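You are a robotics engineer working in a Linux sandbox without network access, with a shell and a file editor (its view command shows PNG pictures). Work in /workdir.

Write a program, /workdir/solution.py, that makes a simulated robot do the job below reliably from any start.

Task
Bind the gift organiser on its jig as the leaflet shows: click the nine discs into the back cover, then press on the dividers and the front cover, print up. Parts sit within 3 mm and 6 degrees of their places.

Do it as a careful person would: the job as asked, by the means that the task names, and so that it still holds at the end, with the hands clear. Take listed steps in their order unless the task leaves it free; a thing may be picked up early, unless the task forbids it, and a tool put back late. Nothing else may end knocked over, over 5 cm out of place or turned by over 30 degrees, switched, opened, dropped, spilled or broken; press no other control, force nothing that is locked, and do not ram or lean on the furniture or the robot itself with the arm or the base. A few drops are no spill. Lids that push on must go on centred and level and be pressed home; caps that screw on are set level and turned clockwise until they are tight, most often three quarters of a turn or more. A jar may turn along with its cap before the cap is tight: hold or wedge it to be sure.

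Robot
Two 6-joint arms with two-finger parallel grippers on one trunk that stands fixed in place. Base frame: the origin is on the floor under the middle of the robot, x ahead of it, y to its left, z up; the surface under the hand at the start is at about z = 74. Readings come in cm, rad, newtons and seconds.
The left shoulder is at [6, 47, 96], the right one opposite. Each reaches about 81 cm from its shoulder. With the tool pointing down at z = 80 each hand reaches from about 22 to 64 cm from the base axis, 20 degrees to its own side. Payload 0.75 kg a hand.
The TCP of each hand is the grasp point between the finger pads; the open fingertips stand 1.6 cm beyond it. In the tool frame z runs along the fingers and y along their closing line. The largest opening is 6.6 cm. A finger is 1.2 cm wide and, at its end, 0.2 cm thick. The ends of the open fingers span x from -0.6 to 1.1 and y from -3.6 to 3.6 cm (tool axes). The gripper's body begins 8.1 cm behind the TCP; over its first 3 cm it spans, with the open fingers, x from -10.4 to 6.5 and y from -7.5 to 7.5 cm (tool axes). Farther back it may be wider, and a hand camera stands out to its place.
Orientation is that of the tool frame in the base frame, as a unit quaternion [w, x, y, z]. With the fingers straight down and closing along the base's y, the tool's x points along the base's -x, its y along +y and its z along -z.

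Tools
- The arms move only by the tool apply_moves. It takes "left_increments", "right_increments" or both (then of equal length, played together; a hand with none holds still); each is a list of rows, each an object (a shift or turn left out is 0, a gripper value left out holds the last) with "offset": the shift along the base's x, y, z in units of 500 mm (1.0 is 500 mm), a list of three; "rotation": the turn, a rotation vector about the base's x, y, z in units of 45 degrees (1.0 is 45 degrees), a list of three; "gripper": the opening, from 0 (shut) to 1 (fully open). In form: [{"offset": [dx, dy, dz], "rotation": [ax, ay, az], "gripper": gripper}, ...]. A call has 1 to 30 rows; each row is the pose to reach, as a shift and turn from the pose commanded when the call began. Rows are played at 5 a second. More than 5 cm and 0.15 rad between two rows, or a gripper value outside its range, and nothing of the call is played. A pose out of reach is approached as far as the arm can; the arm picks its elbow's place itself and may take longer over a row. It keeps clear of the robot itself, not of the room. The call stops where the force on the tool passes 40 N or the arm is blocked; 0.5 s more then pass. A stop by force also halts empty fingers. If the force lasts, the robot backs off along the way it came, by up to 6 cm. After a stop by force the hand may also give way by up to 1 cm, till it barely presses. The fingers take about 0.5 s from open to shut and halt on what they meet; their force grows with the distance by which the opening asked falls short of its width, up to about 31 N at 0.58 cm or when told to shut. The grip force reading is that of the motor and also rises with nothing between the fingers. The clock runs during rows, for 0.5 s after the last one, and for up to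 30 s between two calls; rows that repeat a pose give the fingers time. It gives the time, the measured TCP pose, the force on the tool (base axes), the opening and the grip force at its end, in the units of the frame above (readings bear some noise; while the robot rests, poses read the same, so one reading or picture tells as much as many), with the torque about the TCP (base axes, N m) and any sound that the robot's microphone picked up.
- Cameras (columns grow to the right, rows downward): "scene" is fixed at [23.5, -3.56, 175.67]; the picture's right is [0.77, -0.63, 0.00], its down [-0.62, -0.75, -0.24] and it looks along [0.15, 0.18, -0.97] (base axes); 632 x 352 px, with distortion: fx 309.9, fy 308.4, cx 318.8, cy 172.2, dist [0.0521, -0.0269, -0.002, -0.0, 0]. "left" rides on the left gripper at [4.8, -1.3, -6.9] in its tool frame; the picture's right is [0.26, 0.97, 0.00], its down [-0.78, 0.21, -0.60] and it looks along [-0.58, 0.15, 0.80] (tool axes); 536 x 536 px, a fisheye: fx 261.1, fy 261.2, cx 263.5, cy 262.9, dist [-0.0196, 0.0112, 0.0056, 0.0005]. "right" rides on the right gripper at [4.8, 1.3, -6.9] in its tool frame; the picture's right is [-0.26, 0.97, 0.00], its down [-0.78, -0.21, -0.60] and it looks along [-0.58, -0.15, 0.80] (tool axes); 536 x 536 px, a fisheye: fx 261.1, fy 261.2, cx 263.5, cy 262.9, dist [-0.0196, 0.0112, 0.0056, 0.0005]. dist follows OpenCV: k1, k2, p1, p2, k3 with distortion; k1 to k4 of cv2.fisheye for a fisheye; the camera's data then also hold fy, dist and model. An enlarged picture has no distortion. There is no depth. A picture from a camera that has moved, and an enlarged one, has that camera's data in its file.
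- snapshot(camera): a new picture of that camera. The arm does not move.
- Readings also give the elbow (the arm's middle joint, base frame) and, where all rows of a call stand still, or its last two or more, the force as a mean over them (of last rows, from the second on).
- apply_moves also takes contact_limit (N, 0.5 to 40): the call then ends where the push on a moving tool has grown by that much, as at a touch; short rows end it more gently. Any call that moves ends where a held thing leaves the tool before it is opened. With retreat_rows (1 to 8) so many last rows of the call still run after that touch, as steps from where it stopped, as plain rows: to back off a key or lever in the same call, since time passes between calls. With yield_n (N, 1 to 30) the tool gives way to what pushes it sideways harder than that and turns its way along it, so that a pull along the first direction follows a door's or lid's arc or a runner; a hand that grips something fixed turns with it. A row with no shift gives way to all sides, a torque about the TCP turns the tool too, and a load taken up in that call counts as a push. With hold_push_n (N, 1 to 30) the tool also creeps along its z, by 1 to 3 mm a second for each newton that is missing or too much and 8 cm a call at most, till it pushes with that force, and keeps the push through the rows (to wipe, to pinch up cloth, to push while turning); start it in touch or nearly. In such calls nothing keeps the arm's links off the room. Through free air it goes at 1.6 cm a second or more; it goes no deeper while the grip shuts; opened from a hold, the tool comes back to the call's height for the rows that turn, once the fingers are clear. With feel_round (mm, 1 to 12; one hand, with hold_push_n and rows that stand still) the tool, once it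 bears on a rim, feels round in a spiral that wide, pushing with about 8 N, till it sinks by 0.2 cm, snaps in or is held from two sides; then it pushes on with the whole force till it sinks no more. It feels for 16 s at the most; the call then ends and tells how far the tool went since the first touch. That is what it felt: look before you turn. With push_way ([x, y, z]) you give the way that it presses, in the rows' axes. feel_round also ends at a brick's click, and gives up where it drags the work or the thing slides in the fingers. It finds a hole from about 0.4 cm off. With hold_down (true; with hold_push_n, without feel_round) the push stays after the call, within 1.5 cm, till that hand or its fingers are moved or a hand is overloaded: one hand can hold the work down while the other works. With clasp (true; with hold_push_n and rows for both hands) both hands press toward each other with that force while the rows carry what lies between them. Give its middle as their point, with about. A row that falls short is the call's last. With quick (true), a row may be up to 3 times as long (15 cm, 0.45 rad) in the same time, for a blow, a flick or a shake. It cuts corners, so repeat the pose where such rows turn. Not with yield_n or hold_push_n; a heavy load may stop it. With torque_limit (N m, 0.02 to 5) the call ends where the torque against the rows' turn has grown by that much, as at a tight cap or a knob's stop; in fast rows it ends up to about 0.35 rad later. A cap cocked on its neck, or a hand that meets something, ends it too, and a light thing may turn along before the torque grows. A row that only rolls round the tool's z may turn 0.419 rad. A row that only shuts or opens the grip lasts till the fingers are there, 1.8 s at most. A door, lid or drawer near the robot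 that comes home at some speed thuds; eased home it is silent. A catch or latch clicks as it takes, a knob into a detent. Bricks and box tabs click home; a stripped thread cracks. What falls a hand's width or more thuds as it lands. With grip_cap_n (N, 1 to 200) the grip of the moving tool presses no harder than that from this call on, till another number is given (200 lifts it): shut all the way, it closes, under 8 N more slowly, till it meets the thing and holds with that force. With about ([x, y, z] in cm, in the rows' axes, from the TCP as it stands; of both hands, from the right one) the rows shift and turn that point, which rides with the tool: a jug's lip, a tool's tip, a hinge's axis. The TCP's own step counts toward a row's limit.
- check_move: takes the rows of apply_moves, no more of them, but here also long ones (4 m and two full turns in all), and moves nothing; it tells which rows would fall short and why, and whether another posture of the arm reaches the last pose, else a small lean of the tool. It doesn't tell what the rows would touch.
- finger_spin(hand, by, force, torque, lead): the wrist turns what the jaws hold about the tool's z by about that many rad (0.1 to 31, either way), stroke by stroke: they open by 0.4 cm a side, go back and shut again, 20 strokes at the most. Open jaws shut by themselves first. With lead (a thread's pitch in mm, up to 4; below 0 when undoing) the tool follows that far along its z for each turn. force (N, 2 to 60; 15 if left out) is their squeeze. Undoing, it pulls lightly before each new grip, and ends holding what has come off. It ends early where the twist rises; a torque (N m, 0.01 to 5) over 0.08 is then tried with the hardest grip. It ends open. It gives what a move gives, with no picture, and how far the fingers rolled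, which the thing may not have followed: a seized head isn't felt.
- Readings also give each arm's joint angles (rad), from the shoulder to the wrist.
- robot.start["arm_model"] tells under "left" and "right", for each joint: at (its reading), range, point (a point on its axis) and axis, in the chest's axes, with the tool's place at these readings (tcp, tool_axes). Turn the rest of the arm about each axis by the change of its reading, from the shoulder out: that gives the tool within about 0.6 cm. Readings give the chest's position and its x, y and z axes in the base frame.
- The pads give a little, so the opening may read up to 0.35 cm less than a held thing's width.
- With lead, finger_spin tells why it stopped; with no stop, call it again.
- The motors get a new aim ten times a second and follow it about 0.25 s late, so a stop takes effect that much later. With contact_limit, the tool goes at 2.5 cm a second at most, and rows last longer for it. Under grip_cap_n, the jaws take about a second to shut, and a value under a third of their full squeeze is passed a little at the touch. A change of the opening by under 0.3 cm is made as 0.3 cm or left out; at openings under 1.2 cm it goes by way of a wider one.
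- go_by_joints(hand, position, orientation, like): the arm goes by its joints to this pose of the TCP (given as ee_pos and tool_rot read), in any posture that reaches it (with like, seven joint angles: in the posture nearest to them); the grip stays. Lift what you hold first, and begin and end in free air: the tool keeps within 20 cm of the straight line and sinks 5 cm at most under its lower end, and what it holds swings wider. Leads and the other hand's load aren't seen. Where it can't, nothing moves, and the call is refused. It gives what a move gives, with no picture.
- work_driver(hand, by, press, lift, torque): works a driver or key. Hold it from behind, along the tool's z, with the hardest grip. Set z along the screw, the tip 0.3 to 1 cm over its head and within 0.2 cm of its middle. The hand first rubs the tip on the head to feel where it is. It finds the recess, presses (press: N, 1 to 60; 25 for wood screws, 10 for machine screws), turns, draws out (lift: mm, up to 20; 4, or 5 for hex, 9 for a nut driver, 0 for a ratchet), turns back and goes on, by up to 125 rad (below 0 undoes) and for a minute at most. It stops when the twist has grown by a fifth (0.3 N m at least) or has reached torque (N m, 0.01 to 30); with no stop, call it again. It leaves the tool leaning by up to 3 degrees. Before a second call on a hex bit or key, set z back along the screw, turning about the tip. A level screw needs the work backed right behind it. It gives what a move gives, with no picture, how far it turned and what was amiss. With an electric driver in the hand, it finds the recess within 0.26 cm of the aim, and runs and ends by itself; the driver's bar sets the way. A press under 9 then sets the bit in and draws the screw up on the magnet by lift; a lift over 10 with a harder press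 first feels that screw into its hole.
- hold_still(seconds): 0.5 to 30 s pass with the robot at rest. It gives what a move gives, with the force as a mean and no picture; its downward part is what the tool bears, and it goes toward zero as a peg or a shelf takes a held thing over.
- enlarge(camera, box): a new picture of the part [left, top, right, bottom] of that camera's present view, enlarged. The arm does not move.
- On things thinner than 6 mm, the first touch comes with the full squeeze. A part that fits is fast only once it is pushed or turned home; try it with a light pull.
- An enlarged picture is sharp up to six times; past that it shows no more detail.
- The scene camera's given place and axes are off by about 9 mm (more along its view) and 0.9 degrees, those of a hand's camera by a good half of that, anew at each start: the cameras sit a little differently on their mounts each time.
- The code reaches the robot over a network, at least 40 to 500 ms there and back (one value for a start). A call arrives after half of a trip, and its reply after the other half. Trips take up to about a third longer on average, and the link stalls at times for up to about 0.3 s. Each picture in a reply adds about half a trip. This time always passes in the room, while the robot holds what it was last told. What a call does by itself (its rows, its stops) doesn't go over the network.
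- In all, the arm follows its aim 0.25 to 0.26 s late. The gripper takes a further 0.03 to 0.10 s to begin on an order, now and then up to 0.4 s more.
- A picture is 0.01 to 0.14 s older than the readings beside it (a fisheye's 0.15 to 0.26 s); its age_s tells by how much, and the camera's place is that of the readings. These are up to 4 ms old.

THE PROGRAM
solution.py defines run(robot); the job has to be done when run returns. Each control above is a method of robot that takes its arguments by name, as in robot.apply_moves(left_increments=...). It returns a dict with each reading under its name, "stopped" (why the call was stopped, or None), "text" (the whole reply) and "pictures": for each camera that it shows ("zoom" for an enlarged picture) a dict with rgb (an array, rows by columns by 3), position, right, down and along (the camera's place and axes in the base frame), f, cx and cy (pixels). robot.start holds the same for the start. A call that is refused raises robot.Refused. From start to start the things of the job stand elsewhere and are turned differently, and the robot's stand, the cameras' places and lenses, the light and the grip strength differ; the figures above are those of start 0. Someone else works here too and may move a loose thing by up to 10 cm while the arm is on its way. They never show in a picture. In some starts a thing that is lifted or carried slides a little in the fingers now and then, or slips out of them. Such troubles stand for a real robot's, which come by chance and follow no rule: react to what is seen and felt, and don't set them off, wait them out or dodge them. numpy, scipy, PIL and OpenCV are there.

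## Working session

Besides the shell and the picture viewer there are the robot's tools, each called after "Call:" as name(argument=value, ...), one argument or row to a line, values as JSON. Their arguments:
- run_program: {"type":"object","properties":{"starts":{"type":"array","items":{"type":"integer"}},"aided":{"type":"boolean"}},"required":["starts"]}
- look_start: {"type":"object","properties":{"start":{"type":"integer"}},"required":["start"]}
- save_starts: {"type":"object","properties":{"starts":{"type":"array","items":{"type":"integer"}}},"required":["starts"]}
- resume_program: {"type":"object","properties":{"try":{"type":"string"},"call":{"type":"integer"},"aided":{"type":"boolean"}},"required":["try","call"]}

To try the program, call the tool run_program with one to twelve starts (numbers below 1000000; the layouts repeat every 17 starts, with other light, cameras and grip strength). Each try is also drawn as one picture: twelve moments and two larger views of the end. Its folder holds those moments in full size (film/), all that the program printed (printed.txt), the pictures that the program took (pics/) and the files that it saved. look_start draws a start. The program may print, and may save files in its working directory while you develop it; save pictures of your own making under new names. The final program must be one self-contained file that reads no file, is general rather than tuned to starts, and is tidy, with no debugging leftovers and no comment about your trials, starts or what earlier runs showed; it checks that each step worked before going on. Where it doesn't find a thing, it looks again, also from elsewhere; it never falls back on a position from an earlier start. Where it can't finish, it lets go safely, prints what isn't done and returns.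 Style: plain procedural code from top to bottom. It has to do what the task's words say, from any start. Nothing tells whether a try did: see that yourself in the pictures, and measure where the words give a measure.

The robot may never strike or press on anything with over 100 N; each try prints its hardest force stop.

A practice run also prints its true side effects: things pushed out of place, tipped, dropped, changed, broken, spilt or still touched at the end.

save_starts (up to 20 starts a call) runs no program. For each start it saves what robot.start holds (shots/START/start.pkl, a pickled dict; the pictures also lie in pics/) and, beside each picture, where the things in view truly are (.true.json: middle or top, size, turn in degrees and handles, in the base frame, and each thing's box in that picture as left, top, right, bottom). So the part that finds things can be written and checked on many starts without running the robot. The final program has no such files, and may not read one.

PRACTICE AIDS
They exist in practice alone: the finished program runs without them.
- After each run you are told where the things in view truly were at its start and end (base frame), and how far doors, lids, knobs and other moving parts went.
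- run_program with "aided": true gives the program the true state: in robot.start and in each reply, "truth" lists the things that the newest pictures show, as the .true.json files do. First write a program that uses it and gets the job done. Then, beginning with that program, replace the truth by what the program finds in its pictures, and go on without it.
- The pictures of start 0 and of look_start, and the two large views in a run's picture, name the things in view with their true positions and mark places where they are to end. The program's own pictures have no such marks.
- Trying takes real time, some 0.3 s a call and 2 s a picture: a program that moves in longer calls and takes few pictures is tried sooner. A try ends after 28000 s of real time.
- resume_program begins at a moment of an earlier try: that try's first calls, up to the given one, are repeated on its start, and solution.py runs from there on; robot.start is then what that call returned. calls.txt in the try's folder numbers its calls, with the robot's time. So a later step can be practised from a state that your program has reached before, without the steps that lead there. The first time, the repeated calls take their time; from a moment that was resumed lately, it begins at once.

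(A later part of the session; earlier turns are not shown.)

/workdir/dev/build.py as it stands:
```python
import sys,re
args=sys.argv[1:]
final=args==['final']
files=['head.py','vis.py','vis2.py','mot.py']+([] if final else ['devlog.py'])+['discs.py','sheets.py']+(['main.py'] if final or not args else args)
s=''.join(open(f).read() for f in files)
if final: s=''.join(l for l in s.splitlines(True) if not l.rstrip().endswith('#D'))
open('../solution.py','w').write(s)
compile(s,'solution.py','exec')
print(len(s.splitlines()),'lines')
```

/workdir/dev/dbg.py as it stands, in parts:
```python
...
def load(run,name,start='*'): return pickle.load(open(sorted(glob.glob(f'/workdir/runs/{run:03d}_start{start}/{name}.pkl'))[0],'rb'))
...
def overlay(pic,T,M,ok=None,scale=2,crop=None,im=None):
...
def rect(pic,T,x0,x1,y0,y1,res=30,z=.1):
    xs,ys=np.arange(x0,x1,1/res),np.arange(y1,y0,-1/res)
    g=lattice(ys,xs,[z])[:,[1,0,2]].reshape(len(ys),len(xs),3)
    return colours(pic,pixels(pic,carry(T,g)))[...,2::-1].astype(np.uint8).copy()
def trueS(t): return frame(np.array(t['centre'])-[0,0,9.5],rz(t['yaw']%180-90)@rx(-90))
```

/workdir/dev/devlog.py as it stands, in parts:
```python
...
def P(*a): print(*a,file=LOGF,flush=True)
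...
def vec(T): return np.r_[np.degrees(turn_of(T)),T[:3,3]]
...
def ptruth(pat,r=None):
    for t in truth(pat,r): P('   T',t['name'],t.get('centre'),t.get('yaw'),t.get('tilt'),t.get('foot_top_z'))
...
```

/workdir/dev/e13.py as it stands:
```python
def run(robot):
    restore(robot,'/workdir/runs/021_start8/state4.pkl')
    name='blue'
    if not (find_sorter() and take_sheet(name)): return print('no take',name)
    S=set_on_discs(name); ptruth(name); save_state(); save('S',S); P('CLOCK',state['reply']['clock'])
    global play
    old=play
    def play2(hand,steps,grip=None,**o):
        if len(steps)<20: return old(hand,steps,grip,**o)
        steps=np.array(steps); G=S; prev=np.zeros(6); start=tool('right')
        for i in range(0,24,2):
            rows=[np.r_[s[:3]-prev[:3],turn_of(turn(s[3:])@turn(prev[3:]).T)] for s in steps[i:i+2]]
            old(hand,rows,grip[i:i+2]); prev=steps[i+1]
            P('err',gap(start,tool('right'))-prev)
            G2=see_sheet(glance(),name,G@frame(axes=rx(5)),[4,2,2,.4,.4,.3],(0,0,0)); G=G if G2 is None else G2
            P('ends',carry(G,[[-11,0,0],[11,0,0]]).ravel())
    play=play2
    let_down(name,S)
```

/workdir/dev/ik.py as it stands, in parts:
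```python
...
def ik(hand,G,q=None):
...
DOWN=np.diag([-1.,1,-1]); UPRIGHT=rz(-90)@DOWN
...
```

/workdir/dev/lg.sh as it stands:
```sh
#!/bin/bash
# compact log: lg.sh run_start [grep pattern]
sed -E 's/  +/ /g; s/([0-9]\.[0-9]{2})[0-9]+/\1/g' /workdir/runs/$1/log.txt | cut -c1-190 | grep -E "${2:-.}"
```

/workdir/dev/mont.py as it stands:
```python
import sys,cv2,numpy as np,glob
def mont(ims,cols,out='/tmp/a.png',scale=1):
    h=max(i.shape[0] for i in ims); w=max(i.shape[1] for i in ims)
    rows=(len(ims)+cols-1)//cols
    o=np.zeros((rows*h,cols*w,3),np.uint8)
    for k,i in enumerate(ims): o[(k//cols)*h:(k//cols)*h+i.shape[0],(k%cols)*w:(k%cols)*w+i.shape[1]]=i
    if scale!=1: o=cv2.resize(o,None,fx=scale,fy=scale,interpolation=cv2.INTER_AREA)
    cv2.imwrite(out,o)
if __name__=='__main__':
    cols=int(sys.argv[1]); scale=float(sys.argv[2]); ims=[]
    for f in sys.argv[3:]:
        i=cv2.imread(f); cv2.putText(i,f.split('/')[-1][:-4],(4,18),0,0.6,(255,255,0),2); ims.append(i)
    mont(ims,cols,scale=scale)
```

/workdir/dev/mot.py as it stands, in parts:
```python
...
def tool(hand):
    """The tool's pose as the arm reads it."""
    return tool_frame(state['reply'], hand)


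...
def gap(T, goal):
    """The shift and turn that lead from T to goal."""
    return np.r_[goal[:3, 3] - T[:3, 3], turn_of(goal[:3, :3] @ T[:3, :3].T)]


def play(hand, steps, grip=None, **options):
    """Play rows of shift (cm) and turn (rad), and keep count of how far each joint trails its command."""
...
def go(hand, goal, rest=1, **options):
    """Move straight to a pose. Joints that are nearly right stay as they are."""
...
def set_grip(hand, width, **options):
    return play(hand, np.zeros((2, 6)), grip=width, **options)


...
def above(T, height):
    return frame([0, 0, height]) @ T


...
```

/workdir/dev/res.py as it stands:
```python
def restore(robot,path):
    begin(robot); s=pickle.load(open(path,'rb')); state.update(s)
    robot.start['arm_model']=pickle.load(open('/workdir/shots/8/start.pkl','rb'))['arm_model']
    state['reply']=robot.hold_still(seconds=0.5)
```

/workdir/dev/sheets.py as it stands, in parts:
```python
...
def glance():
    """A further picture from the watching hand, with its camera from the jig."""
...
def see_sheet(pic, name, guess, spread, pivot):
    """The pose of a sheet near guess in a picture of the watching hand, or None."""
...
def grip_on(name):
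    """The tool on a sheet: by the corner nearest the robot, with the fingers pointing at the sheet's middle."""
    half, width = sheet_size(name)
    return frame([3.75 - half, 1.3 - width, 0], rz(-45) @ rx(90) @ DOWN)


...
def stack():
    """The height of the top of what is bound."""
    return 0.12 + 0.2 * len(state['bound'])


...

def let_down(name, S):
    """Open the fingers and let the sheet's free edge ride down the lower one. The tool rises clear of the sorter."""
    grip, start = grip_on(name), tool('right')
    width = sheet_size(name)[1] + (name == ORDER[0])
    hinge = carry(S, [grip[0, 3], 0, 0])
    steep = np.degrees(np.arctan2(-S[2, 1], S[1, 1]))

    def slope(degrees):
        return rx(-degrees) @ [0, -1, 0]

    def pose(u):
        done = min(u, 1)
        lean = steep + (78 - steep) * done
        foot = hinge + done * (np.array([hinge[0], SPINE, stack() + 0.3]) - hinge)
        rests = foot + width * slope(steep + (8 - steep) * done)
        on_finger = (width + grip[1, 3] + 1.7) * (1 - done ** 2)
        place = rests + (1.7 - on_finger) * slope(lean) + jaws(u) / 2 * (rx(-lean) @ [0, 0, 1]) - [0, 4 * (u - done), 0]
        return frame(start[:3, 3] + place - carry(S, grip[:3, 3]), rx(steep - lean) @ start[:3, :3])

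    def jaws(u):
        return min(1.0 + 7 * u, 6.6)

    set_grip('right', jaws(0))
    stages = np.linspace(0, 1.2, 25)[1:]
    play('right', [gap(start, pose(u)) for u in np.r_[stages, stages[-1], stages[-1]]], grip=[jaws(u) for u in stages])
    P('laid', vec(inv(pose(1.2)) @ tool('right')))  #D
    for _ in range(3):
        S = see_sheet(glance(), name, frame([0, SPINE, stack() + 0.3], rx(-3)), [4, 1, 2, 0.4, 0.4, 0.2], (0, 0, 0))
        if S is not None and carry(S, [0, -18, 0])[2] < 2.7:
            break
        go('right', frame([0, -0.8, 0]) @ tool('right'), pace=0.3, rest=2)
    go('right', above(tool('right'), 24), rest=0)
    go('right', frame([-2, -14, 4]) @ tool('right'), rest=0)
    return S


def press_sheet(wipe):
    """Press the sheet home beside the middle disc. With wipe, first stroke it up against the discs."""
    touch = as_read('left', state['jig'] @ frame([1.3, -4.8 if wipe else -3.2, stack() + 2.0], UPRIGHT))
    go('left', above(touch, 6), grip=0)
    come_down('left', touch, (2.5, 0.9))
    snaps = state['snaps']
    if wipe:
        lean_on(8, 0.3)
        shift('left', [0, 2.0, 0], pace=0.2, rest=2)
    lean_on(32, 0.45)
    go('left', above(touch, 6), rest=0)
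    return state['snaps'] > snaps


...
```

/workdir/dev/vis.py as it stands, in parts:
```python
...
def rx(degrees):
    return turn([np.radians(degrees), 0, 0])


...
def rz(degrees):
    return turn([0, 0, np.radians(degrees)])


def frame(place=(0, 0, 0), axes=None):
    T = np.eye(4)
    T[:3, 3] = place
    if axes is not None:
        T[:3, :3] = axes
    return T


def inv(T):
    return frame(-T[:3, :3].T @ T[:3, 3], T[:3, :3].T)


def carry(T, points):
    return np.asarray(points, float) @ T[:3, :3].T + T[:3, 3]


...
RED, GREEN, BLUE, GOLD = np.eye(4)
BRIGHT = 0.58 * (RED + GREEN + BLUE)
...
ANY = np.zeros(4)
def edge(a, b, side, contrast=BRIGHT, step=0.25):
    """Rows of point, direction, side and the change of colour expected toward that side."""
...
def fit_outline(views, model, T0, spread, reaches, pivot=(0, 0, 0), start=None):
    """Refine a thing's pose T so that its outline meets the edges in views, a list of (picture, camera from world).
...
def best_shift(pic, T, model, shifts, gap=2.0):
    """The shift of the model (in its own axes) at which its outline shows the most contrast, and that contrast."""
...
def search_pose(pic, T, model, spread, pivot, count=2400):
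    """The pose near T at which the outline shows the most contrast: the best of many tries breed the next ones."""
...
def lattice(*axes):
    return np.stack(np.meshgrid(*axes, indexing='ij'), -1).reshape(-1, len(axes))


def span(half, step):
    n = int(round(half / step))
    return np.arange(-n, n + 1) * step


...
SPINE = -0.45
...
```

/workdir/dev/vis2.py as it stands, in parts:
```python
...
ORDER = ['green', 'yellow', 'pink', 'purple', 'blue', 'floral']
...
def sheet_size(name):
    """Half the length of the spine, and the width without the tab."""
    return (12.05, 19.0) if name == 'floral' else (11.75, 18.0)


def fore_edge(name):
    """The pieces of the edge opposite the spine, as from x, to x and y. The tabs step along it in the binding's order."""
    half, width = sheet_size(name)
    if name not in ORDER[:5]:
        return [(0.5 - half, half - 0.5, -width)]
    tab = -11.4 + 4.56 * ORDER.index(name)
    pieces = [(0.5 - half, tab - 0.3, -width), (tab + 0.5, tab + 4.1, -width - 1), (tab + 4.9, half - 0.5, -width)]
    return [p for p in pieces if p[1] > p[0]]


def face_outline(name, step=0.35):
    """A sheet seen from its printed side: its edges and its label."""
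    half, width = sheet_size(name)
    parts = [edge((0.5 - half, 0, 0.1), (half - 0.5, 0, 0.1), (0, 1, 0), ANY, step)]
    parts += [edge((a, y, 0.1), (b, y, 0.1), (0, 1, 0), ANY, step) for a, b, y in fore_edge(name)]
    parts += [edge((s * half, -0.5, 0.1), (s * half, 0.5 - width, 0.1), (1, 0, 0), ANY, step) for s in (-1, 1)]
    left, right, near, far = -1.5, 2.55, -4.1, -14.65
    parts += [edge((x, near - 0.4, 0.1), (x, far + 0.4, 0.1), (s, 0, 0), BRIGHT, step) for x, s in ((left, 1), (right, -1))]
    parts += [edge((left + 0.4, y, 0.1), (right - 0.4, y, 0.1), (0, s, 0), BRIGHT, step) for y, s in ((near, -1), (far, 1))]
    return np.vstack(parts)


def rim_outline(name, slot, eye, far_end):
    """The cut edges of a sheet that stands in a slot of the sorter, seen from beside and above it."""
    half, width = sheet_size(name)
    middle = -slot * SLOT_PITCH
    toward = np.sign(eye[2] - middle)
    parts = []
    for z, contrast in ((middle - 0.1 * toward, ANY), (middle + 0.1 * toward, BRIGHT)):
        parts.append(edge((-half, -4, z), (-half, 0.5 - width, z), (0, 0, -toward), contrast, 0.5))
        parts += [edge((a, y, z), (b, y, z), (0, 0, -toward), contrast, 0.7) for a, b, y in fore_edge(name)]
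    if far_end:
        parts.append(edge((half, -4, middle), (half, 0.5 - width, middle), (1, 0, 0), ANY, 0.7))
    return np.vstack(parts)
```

```bash
cd /workdir/dev && python3 - <<'EOF'
import json,glob
for f in glob.glob('/workdir/shots/3/pics/*.true.json'):
    t=json.load(open(f)); print(f,type(t)); 
    t=t if isinstance(t,list) else list(t.values())[0]
    print([x['name'] for x in t][-8:])
EOF
```

```text
/workdir/shots/3/pics/000_scene.true.json <class 'dict'>Traceback (most recent call last):
  File "<stdin>", line 5, in <module>
TypeError: 'float' object is not iterable
```

```bash
cd /workdir/dev && python3 - <<'EOF'
import json,glob
t=json.load(open('/workdir/shots/3/pics/000_scene.true.json')); print(t.keys())
for k,v in t.items():
    if isinstance(v,list): print(k,[x['name'][:12] for x in v]); print(v[-1])
EOF
```

```text
dict_keys(['time_s', 'things'])
things ['gold binding', 'gold binding', 'gold binding', 'gold binding', 'gold binding', 'gold binding', 'gold binding', 'gold binding', 'gold binding', 'green budget', 'yellow gifts', 'pink cards d', 'purple party', 'blue menu di', 'floral front', 'disc holder']
{'name': 'disc holder', 'centre': [50.6, 34.7, 74.8], 'size': [16.0, 20.0, 1.6], 'yaw': -87.0, 'tilt': 0, 'foot_top_z': [74.0, 75.6], 'box': [267, 98, 345, 146]}
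```

```bash
cd /workdir/dev && cat > t.py <<'EOF'
from ik import *
L=[]
for i in range(17):
    d={x['name'].split()[0]:x for x in json.load(open(f'/workdir/shots/{i}/pics/000_scene.true.json'))['things']}
    L.append(d); print(i,d['yellow']['centre'][:2],d['floral']['centre'][:2],d['yellow']['yaw'],d.get('red',{}).get('centre'),end=' | ' if i%2==0 else '\n')
print()
for xf,lean in ((-8,45),(-8,30),(-2,30),(0,25),(-2,20)):
    G=frame([xf,-16.7,0],rz(-lean)@rx(90)@DOWN)
    w=[max(ik('right',frame([0,0,21.5])@trueS(d[n])@G)[2] for n in('yellow','floral')) for d in L]
    print(xf,lean,'lift',np.round(w).astype(int))
    for J in ((49.4,22.75),(44.4,22.75),(49.4,17.75),(39.4,22.75)):
        J=frame([*J,76.57]); out=[]
        for T in (frame([0,-.45,7],rx(-58))@G,frame([0,-.45,1],rx(-58))@G,frame([xf,-19,4])@frame(axes=rx(-78)@G[:3,:3])):
            q,e,r=ik('right',J@T); out+= ['%.1f(%.1f)'%(r,e)]
        print('   ',J[:2,3],*out)
EOF
python3 t.py
```

```text
0 [42.5, -5.6] [44.4, -20.6] 97.0 None | 1 [43.9, -6.2] [42.0, -21.2] 83.0 None
2 [40.5, -10.8] [38.2, -25.7] 81.0 [39.4, 7.8, 76.7] | 3 [51.8, -11.9] [49.5, -26.8] 81.0 None
4 [41.2, -6.9] [44.9, -21.5] 104.0 None | 5 [39.1, -10.9] [38.0, -25.9] 86.0 [39.4, 7.8, 76.7]
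6 [37.8, -11.5] [39.7, -26.5] 97.0 [39.4, 7.8, 76.7] | 7 [42.4, -11.4] [42.4, -26.5] 90.0 [44.4, 7.8, 76.7]
8 [39.4, -10.9] [39.4, -26.0] 90.0 [39.4, 7.8, 76.7] | 9 [38.2, -10.8] [38.8, -25.9] 92.0 [39.4, 7.8, 76.7]
10 [39.2, -6.6] [39.0, -21.7] 89.0 None | 11 [38.6, -10.5] [40.5, -25.5] 97.0 None
12 [37.3, -12.0] [40.4, -26.8] 102.0 [62.5, -45.6, 78.2] | 13 [40.5, -6.6] [38.4, -21.5] 82.0 None
14 [44.7, -6.4] [43.4, -21.5] 85.0 None | 15 [41.8, -11.8] [41.1, -26.9] 87.0 None
16 [38.9, -11.1] [39.5, -26.2] 92.0 [39.4, 7.8, 76.7] | 
-8 45 lift [44 47 44 46 41 42 39 42 42 41 44 40 38 46 47 42 41]
    [49.4  22.75] 49.1(0.0) 48.2(0.0) 44.0(0.0)
    [44.4  22.75] 47.8(0.0) 46.9(0.0) 42.6(0.0)
    [49.4  17.75] 45.5(0.0) 44.6(0.0) 40.5(0.0)
    [39.4  22.75] 46.8(0.0) 45.9(0.0) 41.5(0.0)
-8 30 lift [47 49 46 49 44 45 42 45 44 44 47 43 41 48 49 45 43]
    [49.4  22.75] 49.7(0.0) 48.7(0.0) 45.0(0.0)
    [44.4  22.75] 48.2(0.0) 47.1(0.0) 43.3(0.0)
    [49.4  17.75] 46.4(0.0) 45.2(0.0) 41.6(0.0)
    [39.4  22.75] 46.9(0.0) 45.8(0.0) 41.9(0.0)
-2 30 lift [49 51 47 51 47 46 44 46 46 45 48 45 43 49 50 46 45]
    [49.4  22.75] 50.6(1.4) 50.6(0.3) 47.5(0.0)
    [44.4  22.75] 50.1(0.0) 49.0(0.0) 45.4(0.0)
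    [49.4  17.75] 48.8(0.0) 47.6(0.0) 44.2(0.0)
    [39.4  22.75] 48.5(0.0) 47.4(0.0) 43.6(0.0)
0 25 lift [51 50 48 50 49 47 46 48 47 47 50 47 45 51 50 48 47]
    [49.4  22.75] 50.6(2.8) 50.5(3.4) 49.0(0.0)
    [44.4  22.75] 50.5(0.7) 50.2(0.0) 46.7(0.0)
    [49.4  17.75] 50.2(0.0) 49.1(0.0) 45.9(0.0)
    [39.4  22.75] 49.5(0.0) 48.3(0.0) 44.7(0.0)
-2 20 lift [51 51 49 50 49 48 46 48 47 47 50 47 45 51 51 48 47]
    [49.4  22.75] 50.6(2.5) 50.5(2.3) 48.8(0.0)
    [44.4  22.75] 50.6(0.4) 49.9(0.0) 46.5(0.0)
    [49.4  17.75] 50.0(0.0) 48.8(0.0) 45.6(0.0)
    [39.4  22.75] 49.2(0.0) 48.0(0.0) 44.5(0.0)
```

```bash
cd /workdir/dev && cat > t.py <<'EOF'
from ik import *
G=frame([0,-16.7,0],rz(-45)@rx(90)@DOWN)
for J in ((49.4,22.75),(44.4,22.75),(49.4,17.75),(39.4,22.75)):
    J=frame([*J,76.57]); out=[]
    for xf in (-8,-2):
      for T in (frame([xf,-.45,1],rx(-58))@frame([0,0,3.3])@G,frame([xf,-.45,1],rx(-45))@frame([0,0,3.3])@G@frame(axes=np.eye(3)),frame([xf,-15,7])@frame(axes=rx(-72)@G[:3,:3])):
        q,e,r=ik('right',J@T); out+= ['%.1f(%.1f)'%(r,e)]
    print('   ',J[:2,3],*out,q)
EOF
python3 t.py; sed -n '455,462p' ../runs/022_start8/calls.txt
```

```text
    [49.4  22.75] 50.5(0.0) 45.7(0.0) 45.9(0.0) 50.6(5.9) 47.8(0.0) 48.0(0.0) [ 1.074  1.03   0.857 -0.828  0.779  1.672]
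    [44.4  22.75] 49.2(0.0) 44.3(0.0) 44.5(0.0) 50.6(0.2) 46.0(0.0) 46.2(0.0) [ 1.154  0.932  1.054 -0.925  0.773  1.848]
    [49.4  17.75] 46.8(0.0) 42.1(0.0) 42.3(0.0) 48.8(0.0) 44.4(0.0) 44.5(0.0) [ 1.029  0.854  1.21  -0.979  0.636  1.846]
    [39.4  22.75] 48.3(0.0) 43.3(0.0) 43.5(0.0) 49.4(0.0) 44.6(0.0) 44.8(0.0) [ 1.24   0.865  1.189 -0.988  0.797  1.99 ]
455 748.2 s snapshot
456 750.5 s apply_moves
457 750.9 s snapshot
458 753.7 s apply_moves
459 754.0 s snapshot
460 756.7 s apply_moves
461 757.0 s snapshot
462 758.2 s snapshot
```

```bash
cd /workdir/dev && python3 - <<'EOF'
s=open('sheets.py').read()
a=s.index("def let_down("); b=s.index("def press_sheet(")
s=s[:a]+'''def let_down(name, S):
    """Open the fingers and let the sheet's free edge ride down the lower one, which keeps steep to clear the sorter.

    The finger slides toward the edge's middle as far as the tab lets it: a sheet borne at a corner slews off the discs."""
    grip, start = grip_on(name), tool('right')
    width = sheet_size(name)[1] + (name == ORDER[0])
    slide = np.clip(tab_start(name) + 5.4, 0, 6.5)
    hinge = carry(S, [grip[0, 3], 0, 0])
    steep = np.degrees(np.arctan2(-S[2, 1], S[1, 1]))

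    def slope(degrees):
        return rx(-degrees) @ [0, -1, 0]

    def jaws(u):
        return min(1.0 + 14 * u, 6.6)

    def pose(u):
        done = min(u, 1)
        lean = steep + (74 - steep) * done
        foot = hinge + done * (np.array([hinge[0], SPINE, stack() + 0.2]) - hinge)
        rests = foot + width * slope(steep + (13 - steep) * done) + [slide * min(u / 0.55, 1), 0, 0]
        on_finger = (width + grip[1, 3] + 1.7) * (1 - done ** 2)
        place = rests + (1.7 - on_finger) * slope(lean) + jaws(u) / 2 * (rx(-lean) @ [0, 0, 1]) - [0, 4 * (u - done), 0]
        return frame(start[:3, 3] + place - carry(S, grip[:3, 3]), rx(steep - lean) @ start[:3, :3])

    set_grip('right', jaws(0))
    stages = np.linspace(0, 1.2, 25)[1:]
    play('right', [gap(start, pose(u)) for u in np.r_[stages, stages[-1], stages[-1]]], grip=[jaws(u) for u in stages])
    P('laid', vec(inv(pose(1.2)) @ tool('right')))  #D
    for _ in range(3):
        S = see_sheet(glance(), name, frame([0, SPINE, stack() + 0.3], rx(-3)), [4, 1, 2, 0.4, 0.4, 0.2], (0, 0, 0))
        if S is not None and carry(S, [0, -18, 0])[2] < 2.7:
            break
        go('right', frame([0, -0.8, 0]) @ tool('right'), pace=0.3, rest=2)
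    go('right', above(tool('right'), 24), rest=0)
    go('right', frame([-2 - slide, -14, 4]) @ tool('right'), rest=0)
    return S


'''+s[b:]
open('sheets.py','w').write(s)
s=open('vis2.py').read()
s=s.replace('''def fore_edge(name):
    """The pieces of the edge opposite the spine, as from x, to x and y. The tabs step along it in the binding's order."""
    half, width = sheet_size(name)
    if name not in ORDER[:5]:
        return [(0.5 - half, half - 0.5, -width)]
    tab = -11.4 + 4.56 * ORDER.index(name)
''','''def tab_start(name):
    """Where a sheet's tab begins. The tabs step along the free edge in the order of binding."""
    return -11.4 + 4.56 * ORDER.index(name)


def fore_edge(name):
    """The pieces of the edge opposite the spine, as from x, to x and y."""
    half, width = sheet_size(name)
    if name not in ORDER[:5]:
        return [(0.5 - half, half - 0.5, -width)]
    tab = tab_start(name)
''')
open('vis2.py','w').write(s)
s=open('e13.py').read()
a=s.index("    restore"); b=s.index("    global play")
s=s[:a]+'''    restore(robot,'/workdir/runs/022_start8/state0.pkl')
    name='blue'; S=pickle.load(open('/workdir/runs/022_start8/S0.pkl','rb'))
'''+s[b:]+"    ptruth(name)\n"
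open('e13.py','w').write(s)
EOF
python3 build.py res.py e13.py
```

```text
1082 lines
```

Call:
resume_program(
  try="022_start8",
  call=460,
  aided=true,
)

```text
start 8: the program ran to its end; ended at 796 s after 30 calls; force stops 0; side effects: none; picture: runs/023_start8/film.png
truly, at the start (base frame, cm): gold binding disc middle [31.9, 38.4, 76.3], turned -85.0 degrees; gold binding disc middle [32.3, 33.2, 76.3], turned -85.0 degrees; gold binding disc middle [32.7, 28.0, 76.3], turned -85.0 degrees; gold binding disc middle [38.8, 39.0, 76.3], turned -85.0 degrees; gold binding disc middle [39.3, 33.8, 76.3], turned -85.0 degrees; gold binding disc middle [39.7, 28.6, 76.3], turned -85.0 degrees; gold binding disc middle [45.8, 39.5, 76.3], turned -85.0 degrees; gold binding disc middle [46.2, 34.4, 76.3], turned -85.0 degrees; gold binding disc middle [46.7, 29.2, 76.3], turned -85.0 degrees; green budget divider middle [39.4, -19.9, 84.7], turned 90.0 degrees; yellow gifts divider middle [39.4, -10.9, 84.7], turned 90.0 degrees; pink cards divider middle [39.4, -22.9, 84.7], turned 90.0 degrees; purple party divider middle [39.4, -13.9, 84.7], turned 90.0 degrees; blue menu divider middle [39.4, -16.9, 84.7], turned 90.0 degrees; floral front cover middle [39.4, -26.0, 84.7], turned -90.0 degrees; red check back cover middle [39.4, 7.8, 76.7], turned -90.0 degrees
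truly, at the end (base frame, cm): gold binding disc middle [44.5, 17.8, 77.2], turned -90.0 degrees; gold binding disc middle [36.9, 17.8, 77.2], turned -90.0 degrees; gold binding disc middle [29.3, 17.8, 77.2], turned -90.0 degrees; gold binding disc middle [47.1, 17.8, 77.2], turned -90.0 degrees; gold binding disc middle [39.4, 17.8, 77.2], turned -90.0 degrees; gold binding disc middle [31.8, 17.8, 77.2], turned -89.0 degrees; gold binding disc middle [49.6, 17.8, 77.2], turned -90.0 degrees; gold binding disc middle [42.0, 17.8, 77.2], turned -90.0 degrees; gold binding disc middle [34.4, 17.8, 77.2], turned -90.0 degrees; green budget divider middle [39.5, 7.8, 76.8], turned -90.0 degrees; yellow gifts divider middle [39.4, 7.8, 77.0], turned -90.0 degrees; pink cards divider middle [39.4, 7.8, 77.2], turned -90.0 degrees; purple party divider middle [39.4, 7.8, 77.4], turned -90.0 degrees; blue menu divider middle [39.4, 7.8, 77.6], turned -90.0 degrees; floral front cover middle [39.7, -26.4, 84.7], turned 90.0 degrees; red check back cover middle [39.4, 7.8, 76.7], turned -90.0 degrees
```

```bash
cd /workdir/dev && ./lg.sh 023_start8 'CLOCK|ends|sheet blue|T ' | cut -c1-60 | paste - - ; cat > t.py <<'EOF'
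from dbg import *
fs=sorted(glob.glob('/workdir/runs/023_start8/sheet*.pkl'),key=lambda f:int(f.split('sheet')[-1][:-4]))
L=[pickle.load(open(f,'rb')) for f in fs]
mont([np.ascontiguousarray(d[0]['rgb'][0:330,110:440,::-1]) for d in [L[i] for i in (2,4,5,7,8,9,10,12)]],4)
EOF
python3 t.py
```

```text
sheet blue [-51.17 0.59 -0.39 0.08 -0.23 0.67] 0.77 [ 1.78 0	ends [-10.92 -0.12 0.74 11.08 -0.34 0.61]
sheet blue [-47.21 -0.08 -0.08 0.08 -0.29 0.6 ] 0.81 [-1.05 	ends [-10.92 -0.28 0.58 11.08 -0.3 0.62]
sheet blue [-42.1 -0.05 -0.1 0.07 -0.28 0.62] 0.78 [ 0.11 0.	ends [-10.93 -0.26 0.6 11.07 -0.29 0.63]
sheet blue [-37.63 -0.02 -0.15 0.08 -0.25 0.61] 0.82 [-0.52 	ends [-10.92 -0.22 0.6 11.08 -0.27 0.62]
sheet blue [-34.32 -0.11 -0.16 0.09 -0.37 0.73] 0.83 [-1.69 	ends [-10.91 -0.35 0.7 11.09 -0.4 0.76]
sheet blue [-29.44 0.21 -0.34 0.09 -0.32 0.82] 0.89 [-0.12 0	ends [-10.91 -0.25 0.85 11.09 -0.4 0.8 ]
sheet blue [-24.72 0.22 -0.33 0.1 -0.32 0.86] 0.92 [-0.28 0.	ends [-10.9 -0.25 0.89 11.1 -0.39 0.83]
sheet blue [-20.29 0.2 -0.33 0.1 -0.32 0.89] 0.93 [-0.57 -0.	ends [-10.9 -0.25 0.91 11.1 -0.39 0.86]
sheet blue [-17.77 0.08 -0.99 0.01 -0.6 0.92] 0.88 [-2.48 -0	ends [-10.99 -0.41 0.9 11.01 -0.79 0.93]
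sheet blue [ 0.1 0.61 -0.47 0.05 -0.44 1.04] 0.88 [12.86 0.6	ends [-10.95 -0.35 1.16 11.05 -0.53 0.92]
sheet blue [ 1.04 -0.09 -0.19 0.03 -0.26 1.49] 0.81 [-4.06 -	ends [-10.97 -0.23 1.47 11.03 -0.3 1.5 ]
sheet blue [ 1.29 -0.25 -0.15 0.02 -0.23 1.58] 0.81 [-4.75 -	ends [-10.98 -0.2 1.54 11.02 -0.26 1.63]
sheet blue [ 1. -0.07 -0.2 0.03 -0.28 1.46] 0.82 [ 4. -0.07 	 T blue menu divider [39.4, 7.8, 77.6] -90.0 0 [77.6, 77.7]
```

View /tmp/a.png

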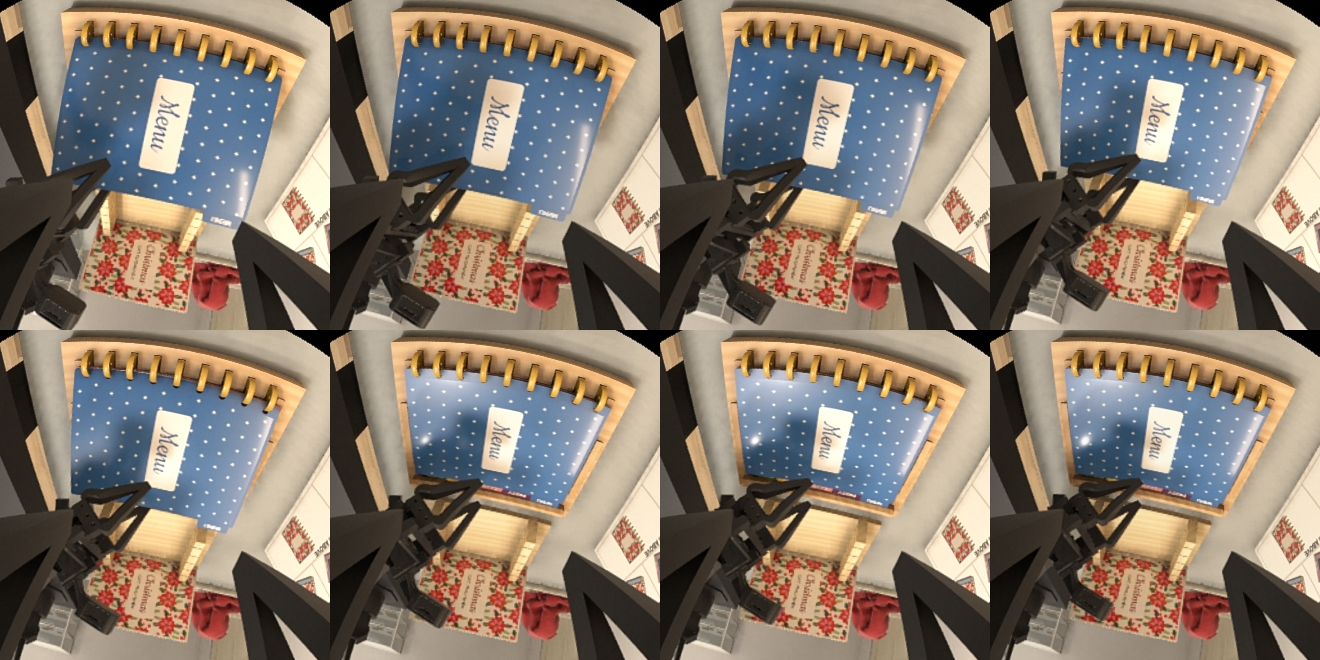

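```bash
cd /workdir/dev; cat > t.py <<'EOF'
from dbg import *
pic,eye,S,name,on,guess,spread,pivot=load(21,'sheet45')
# outline only, signed
half,width=12.05,19
M=np.vstack([edge((.5-half,0,.1),(half-.5,0,.1),(0,-1,0),BLUE,.35),edge((.5-half,-width,.1),(half-.5,-width,.1),(0,1,0),ANY,.35)]+[edge((s*half,-.5,.1),(s*half,.5-width,.1),(1,0,0),ANY,.35) for s in(-1,1)])
ims=[]
for n in (44,45):
    pic,eye,S,name,on,guess,spread,pivot=load(21,f'sheet{n}')
    G=S@frame([1.2,0,0])
    st,sc=search_pose(pic,eye@G,M,[2,2,2,.6,.6,.6],(0,-9,0),6000)
    T,on=fit_outline([(pic,eye)],M,G,[5,5,5,2,2,2],[3,2,2],(0,-9,0),inv(eye)@st); print(vec(T),on.mean(),sc)
    im=rect(pic,eye@T,-13,13,-20,1,26)
    for x in range(-12,13,2): cv2.putText(im,str(x),((x+13)*26-6,12),0,.4,(255,255,0),1); im[:20,(x+13)*26]=0
    for y in range(0,-20,-2): cv2.putText(im,str(y),(0,(1-y)*26),0,.4,(255,255,0),1); im[(1-y)*26,:20]=0
    cv2.rectangle(im,(25,26),(651,520),(0,255,0),1)
    ims.append(im); pickle.dump(T,open(f'/tmp/T{n}.pkl','wb'))
mont(ims,2)
EOF
python3 t.py
```

```text
[-56.695   1.471  -0.732  -0.418  -0.127   6.458] 0.7564102564102564 0.6417014591201294
[-55.845   4.991  -4.669   0.993  -0.188   3.878] 0.7905982905982906 0.7003430291610182
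```

View /tmp/a.png

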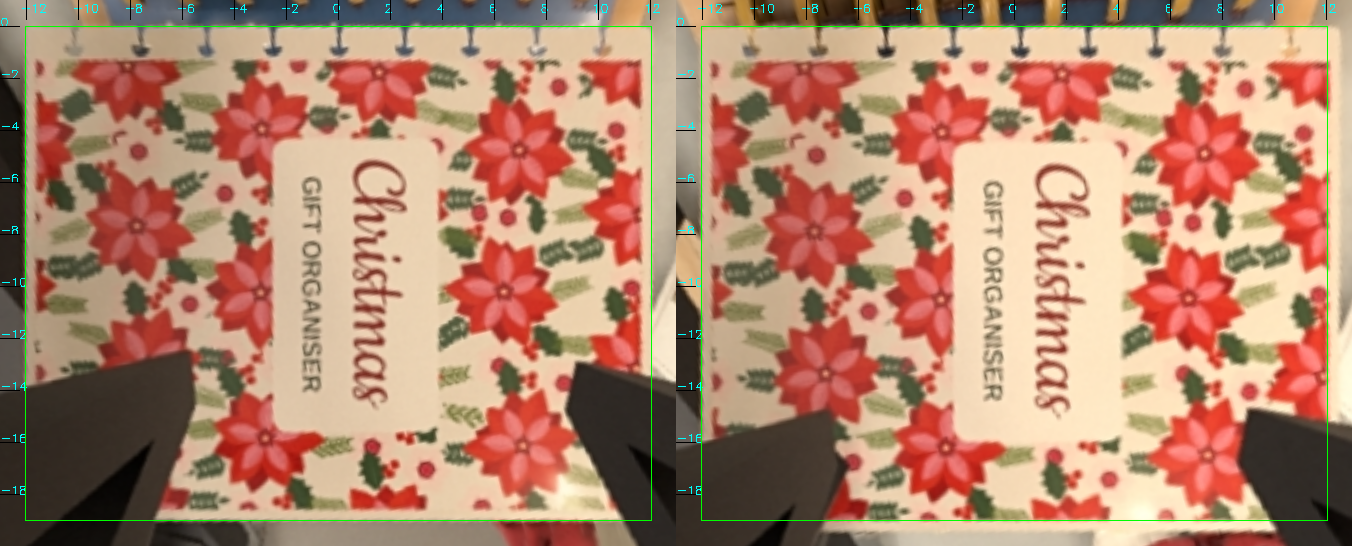

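```bash
cd /workdir/dev && python3 - <<'EOF'
s=open('vis2.py').read()
a=s.index("def face_outline("); b=s.index("def rim_outline(")
s=s[:a]+'''def box_outline(left, right, near, far, contrast, step):
    """A rectangle on a sheet's face, with the change of colour expected toward its inside."""
    parts = [edge((x, near - 0.4, 0.1), (x, far + 0.4, 0.1), (s, 0, 0), contrast, step) for x, s in ((left, 1), (right, -1))]
    parts += [edge((left + 0.4, y, 0.1), (right - 0.4, y, 0.1), (0, s, 0), contrast, step) for y, s in ((near, -1), (far, 1))]
    return np.vstack(parts)


def face_outline(name, step=0.35):
    """A sheet seen from its printed side: its edges and its label, and on the cover the border of the print."""
    half, width = sheet_size(name)
    if name == 'floral':
        return np.vstack([box_outline(-half, half, 0, -width, BRIGHT, step),
                          box_outline(0.37 - half, half - 0.37, -1.32, 0.37 - width, -BRIGHT, step),
                          box_outline(-2.55, 3.8, -4.33, -15.6, BRIGHT, step / 2)])
    parts = [edge((0.5 - half, 0, 0.1), (half - 0.5, 0, 0.1), (0, 1, 0), ANY, step)]
    parts += [edge((a, y, 0.1), (b, y, 0.1), (0, 1, 0), ANY, step) for a, b, y in fore_edge(name)]
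    parts += [edge((s * half, -0.5, 0.1), (s * half, 0.5 - width, 0.1), (1, 0, 0), ANY, step) for s in (-1, 1)]
    return np.vstack(parts + [box_outline(-1.5, 2.55, -4.1, -14.65, BRIGHT, step / 2)])


'''+s[b:]
open('vis2.py','w').write(s)
EOF
cat > t.py <<'EOF'
from dbg import *
import time
ims=[]
M=face_outline('floral')
for n in range(42,52):
    pic,eye,S,name,on,guess,spread,pivot=load(21,f'sheet{n}')
    t=time.time()
    if n in (44,45,46,47,48): spread=[4,4,4,.8,.8,.8]; 
    if n>=49:
        G=frame([0,-.45,1.6]); found=[]
        for yaw in span(24,2):
            g=G@frame([0,-9,0],rz(yaw))@frame([0,9,0]); st,sc=best_shift(pic,eye@g,M[::2],lattice(span(4,.3),span(4,.3),[0]),3); found.append((sc,g@frame(st)))
        print(sorted([round(f[0],2) for f in found])[-5:]); guess=max(found,key=lambda f:f[0])[1]; spread=[2,2,1,.3,.3,.5]; pivot=(0,-9,0)
    st,sc=search_pose(pic,eye@guess,M[::2],spread,pivot)
    T,on=fit_outline([(pic,eye)],M,guess,1.5*np.array(spread),[3,2,2],pivot,inv(eye)@st); print(n,vec(T),on.mean().round(2),sc.round(2),round(time.time()-t,1))
    if n in(42,44,45,47,48,51): ims.append(overlay(pic,eye@T,M,on[0],crop=(110,0,450,340)))
mont(ims,3,scale=.62)
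EOF
python3 t.py
```

```text
42 [-90.334   0.574  -1.033   0.309 -44.077  -1.023] 0.72 0.31 1.6
43 [-90.056   0.323  -0.875   0.262 -44.054  -1.047] 0.71 0.27 1.4
44 [-56.728   1.633  -0.775  -0.402  -0.134   6.442] 0.72 0.65 1.5
45 [-55.301   5.1    -4.76    1.251   0.006   4.435] 0.71 0.64 1.4
46 [-55.315   6.245  -5.019   1.466   0.139   3.585] 0.73 0.63 1.4
47 [-55.441   6.753  -4.786   1.285   0.285   3.322] 0.73 0.63 1.5
48 [-57.05    7.184  -4.393   1.139  -0.011   2.392] 0.7 0.6 1.4
[np.float64(0.32), np.float64(0.37), np.float64(0.4), np.float64(0.49), np.float64(0.49)]
49 [  0.668  -0.18  -15.278   2.677   0.003   2.266] 0.77 0.71 2.2
[np.float64(0.33), np.float64(0.4), np.float64(0.41), np.float64(0.5), np.float64(0.5)]
50 [  0.623  -0.118 -15.257   2.676  -0.004   2.246] 0.81 0.74 2.3
[np.float64(0.33), np.float64(0.4), np.float64(0.41), np.float64(0.5), np.float64(0.5)]
51 [  0.696  -0.058 -15.328   2.69   -0.006   2.255] 0.81 0.73 2.2
```

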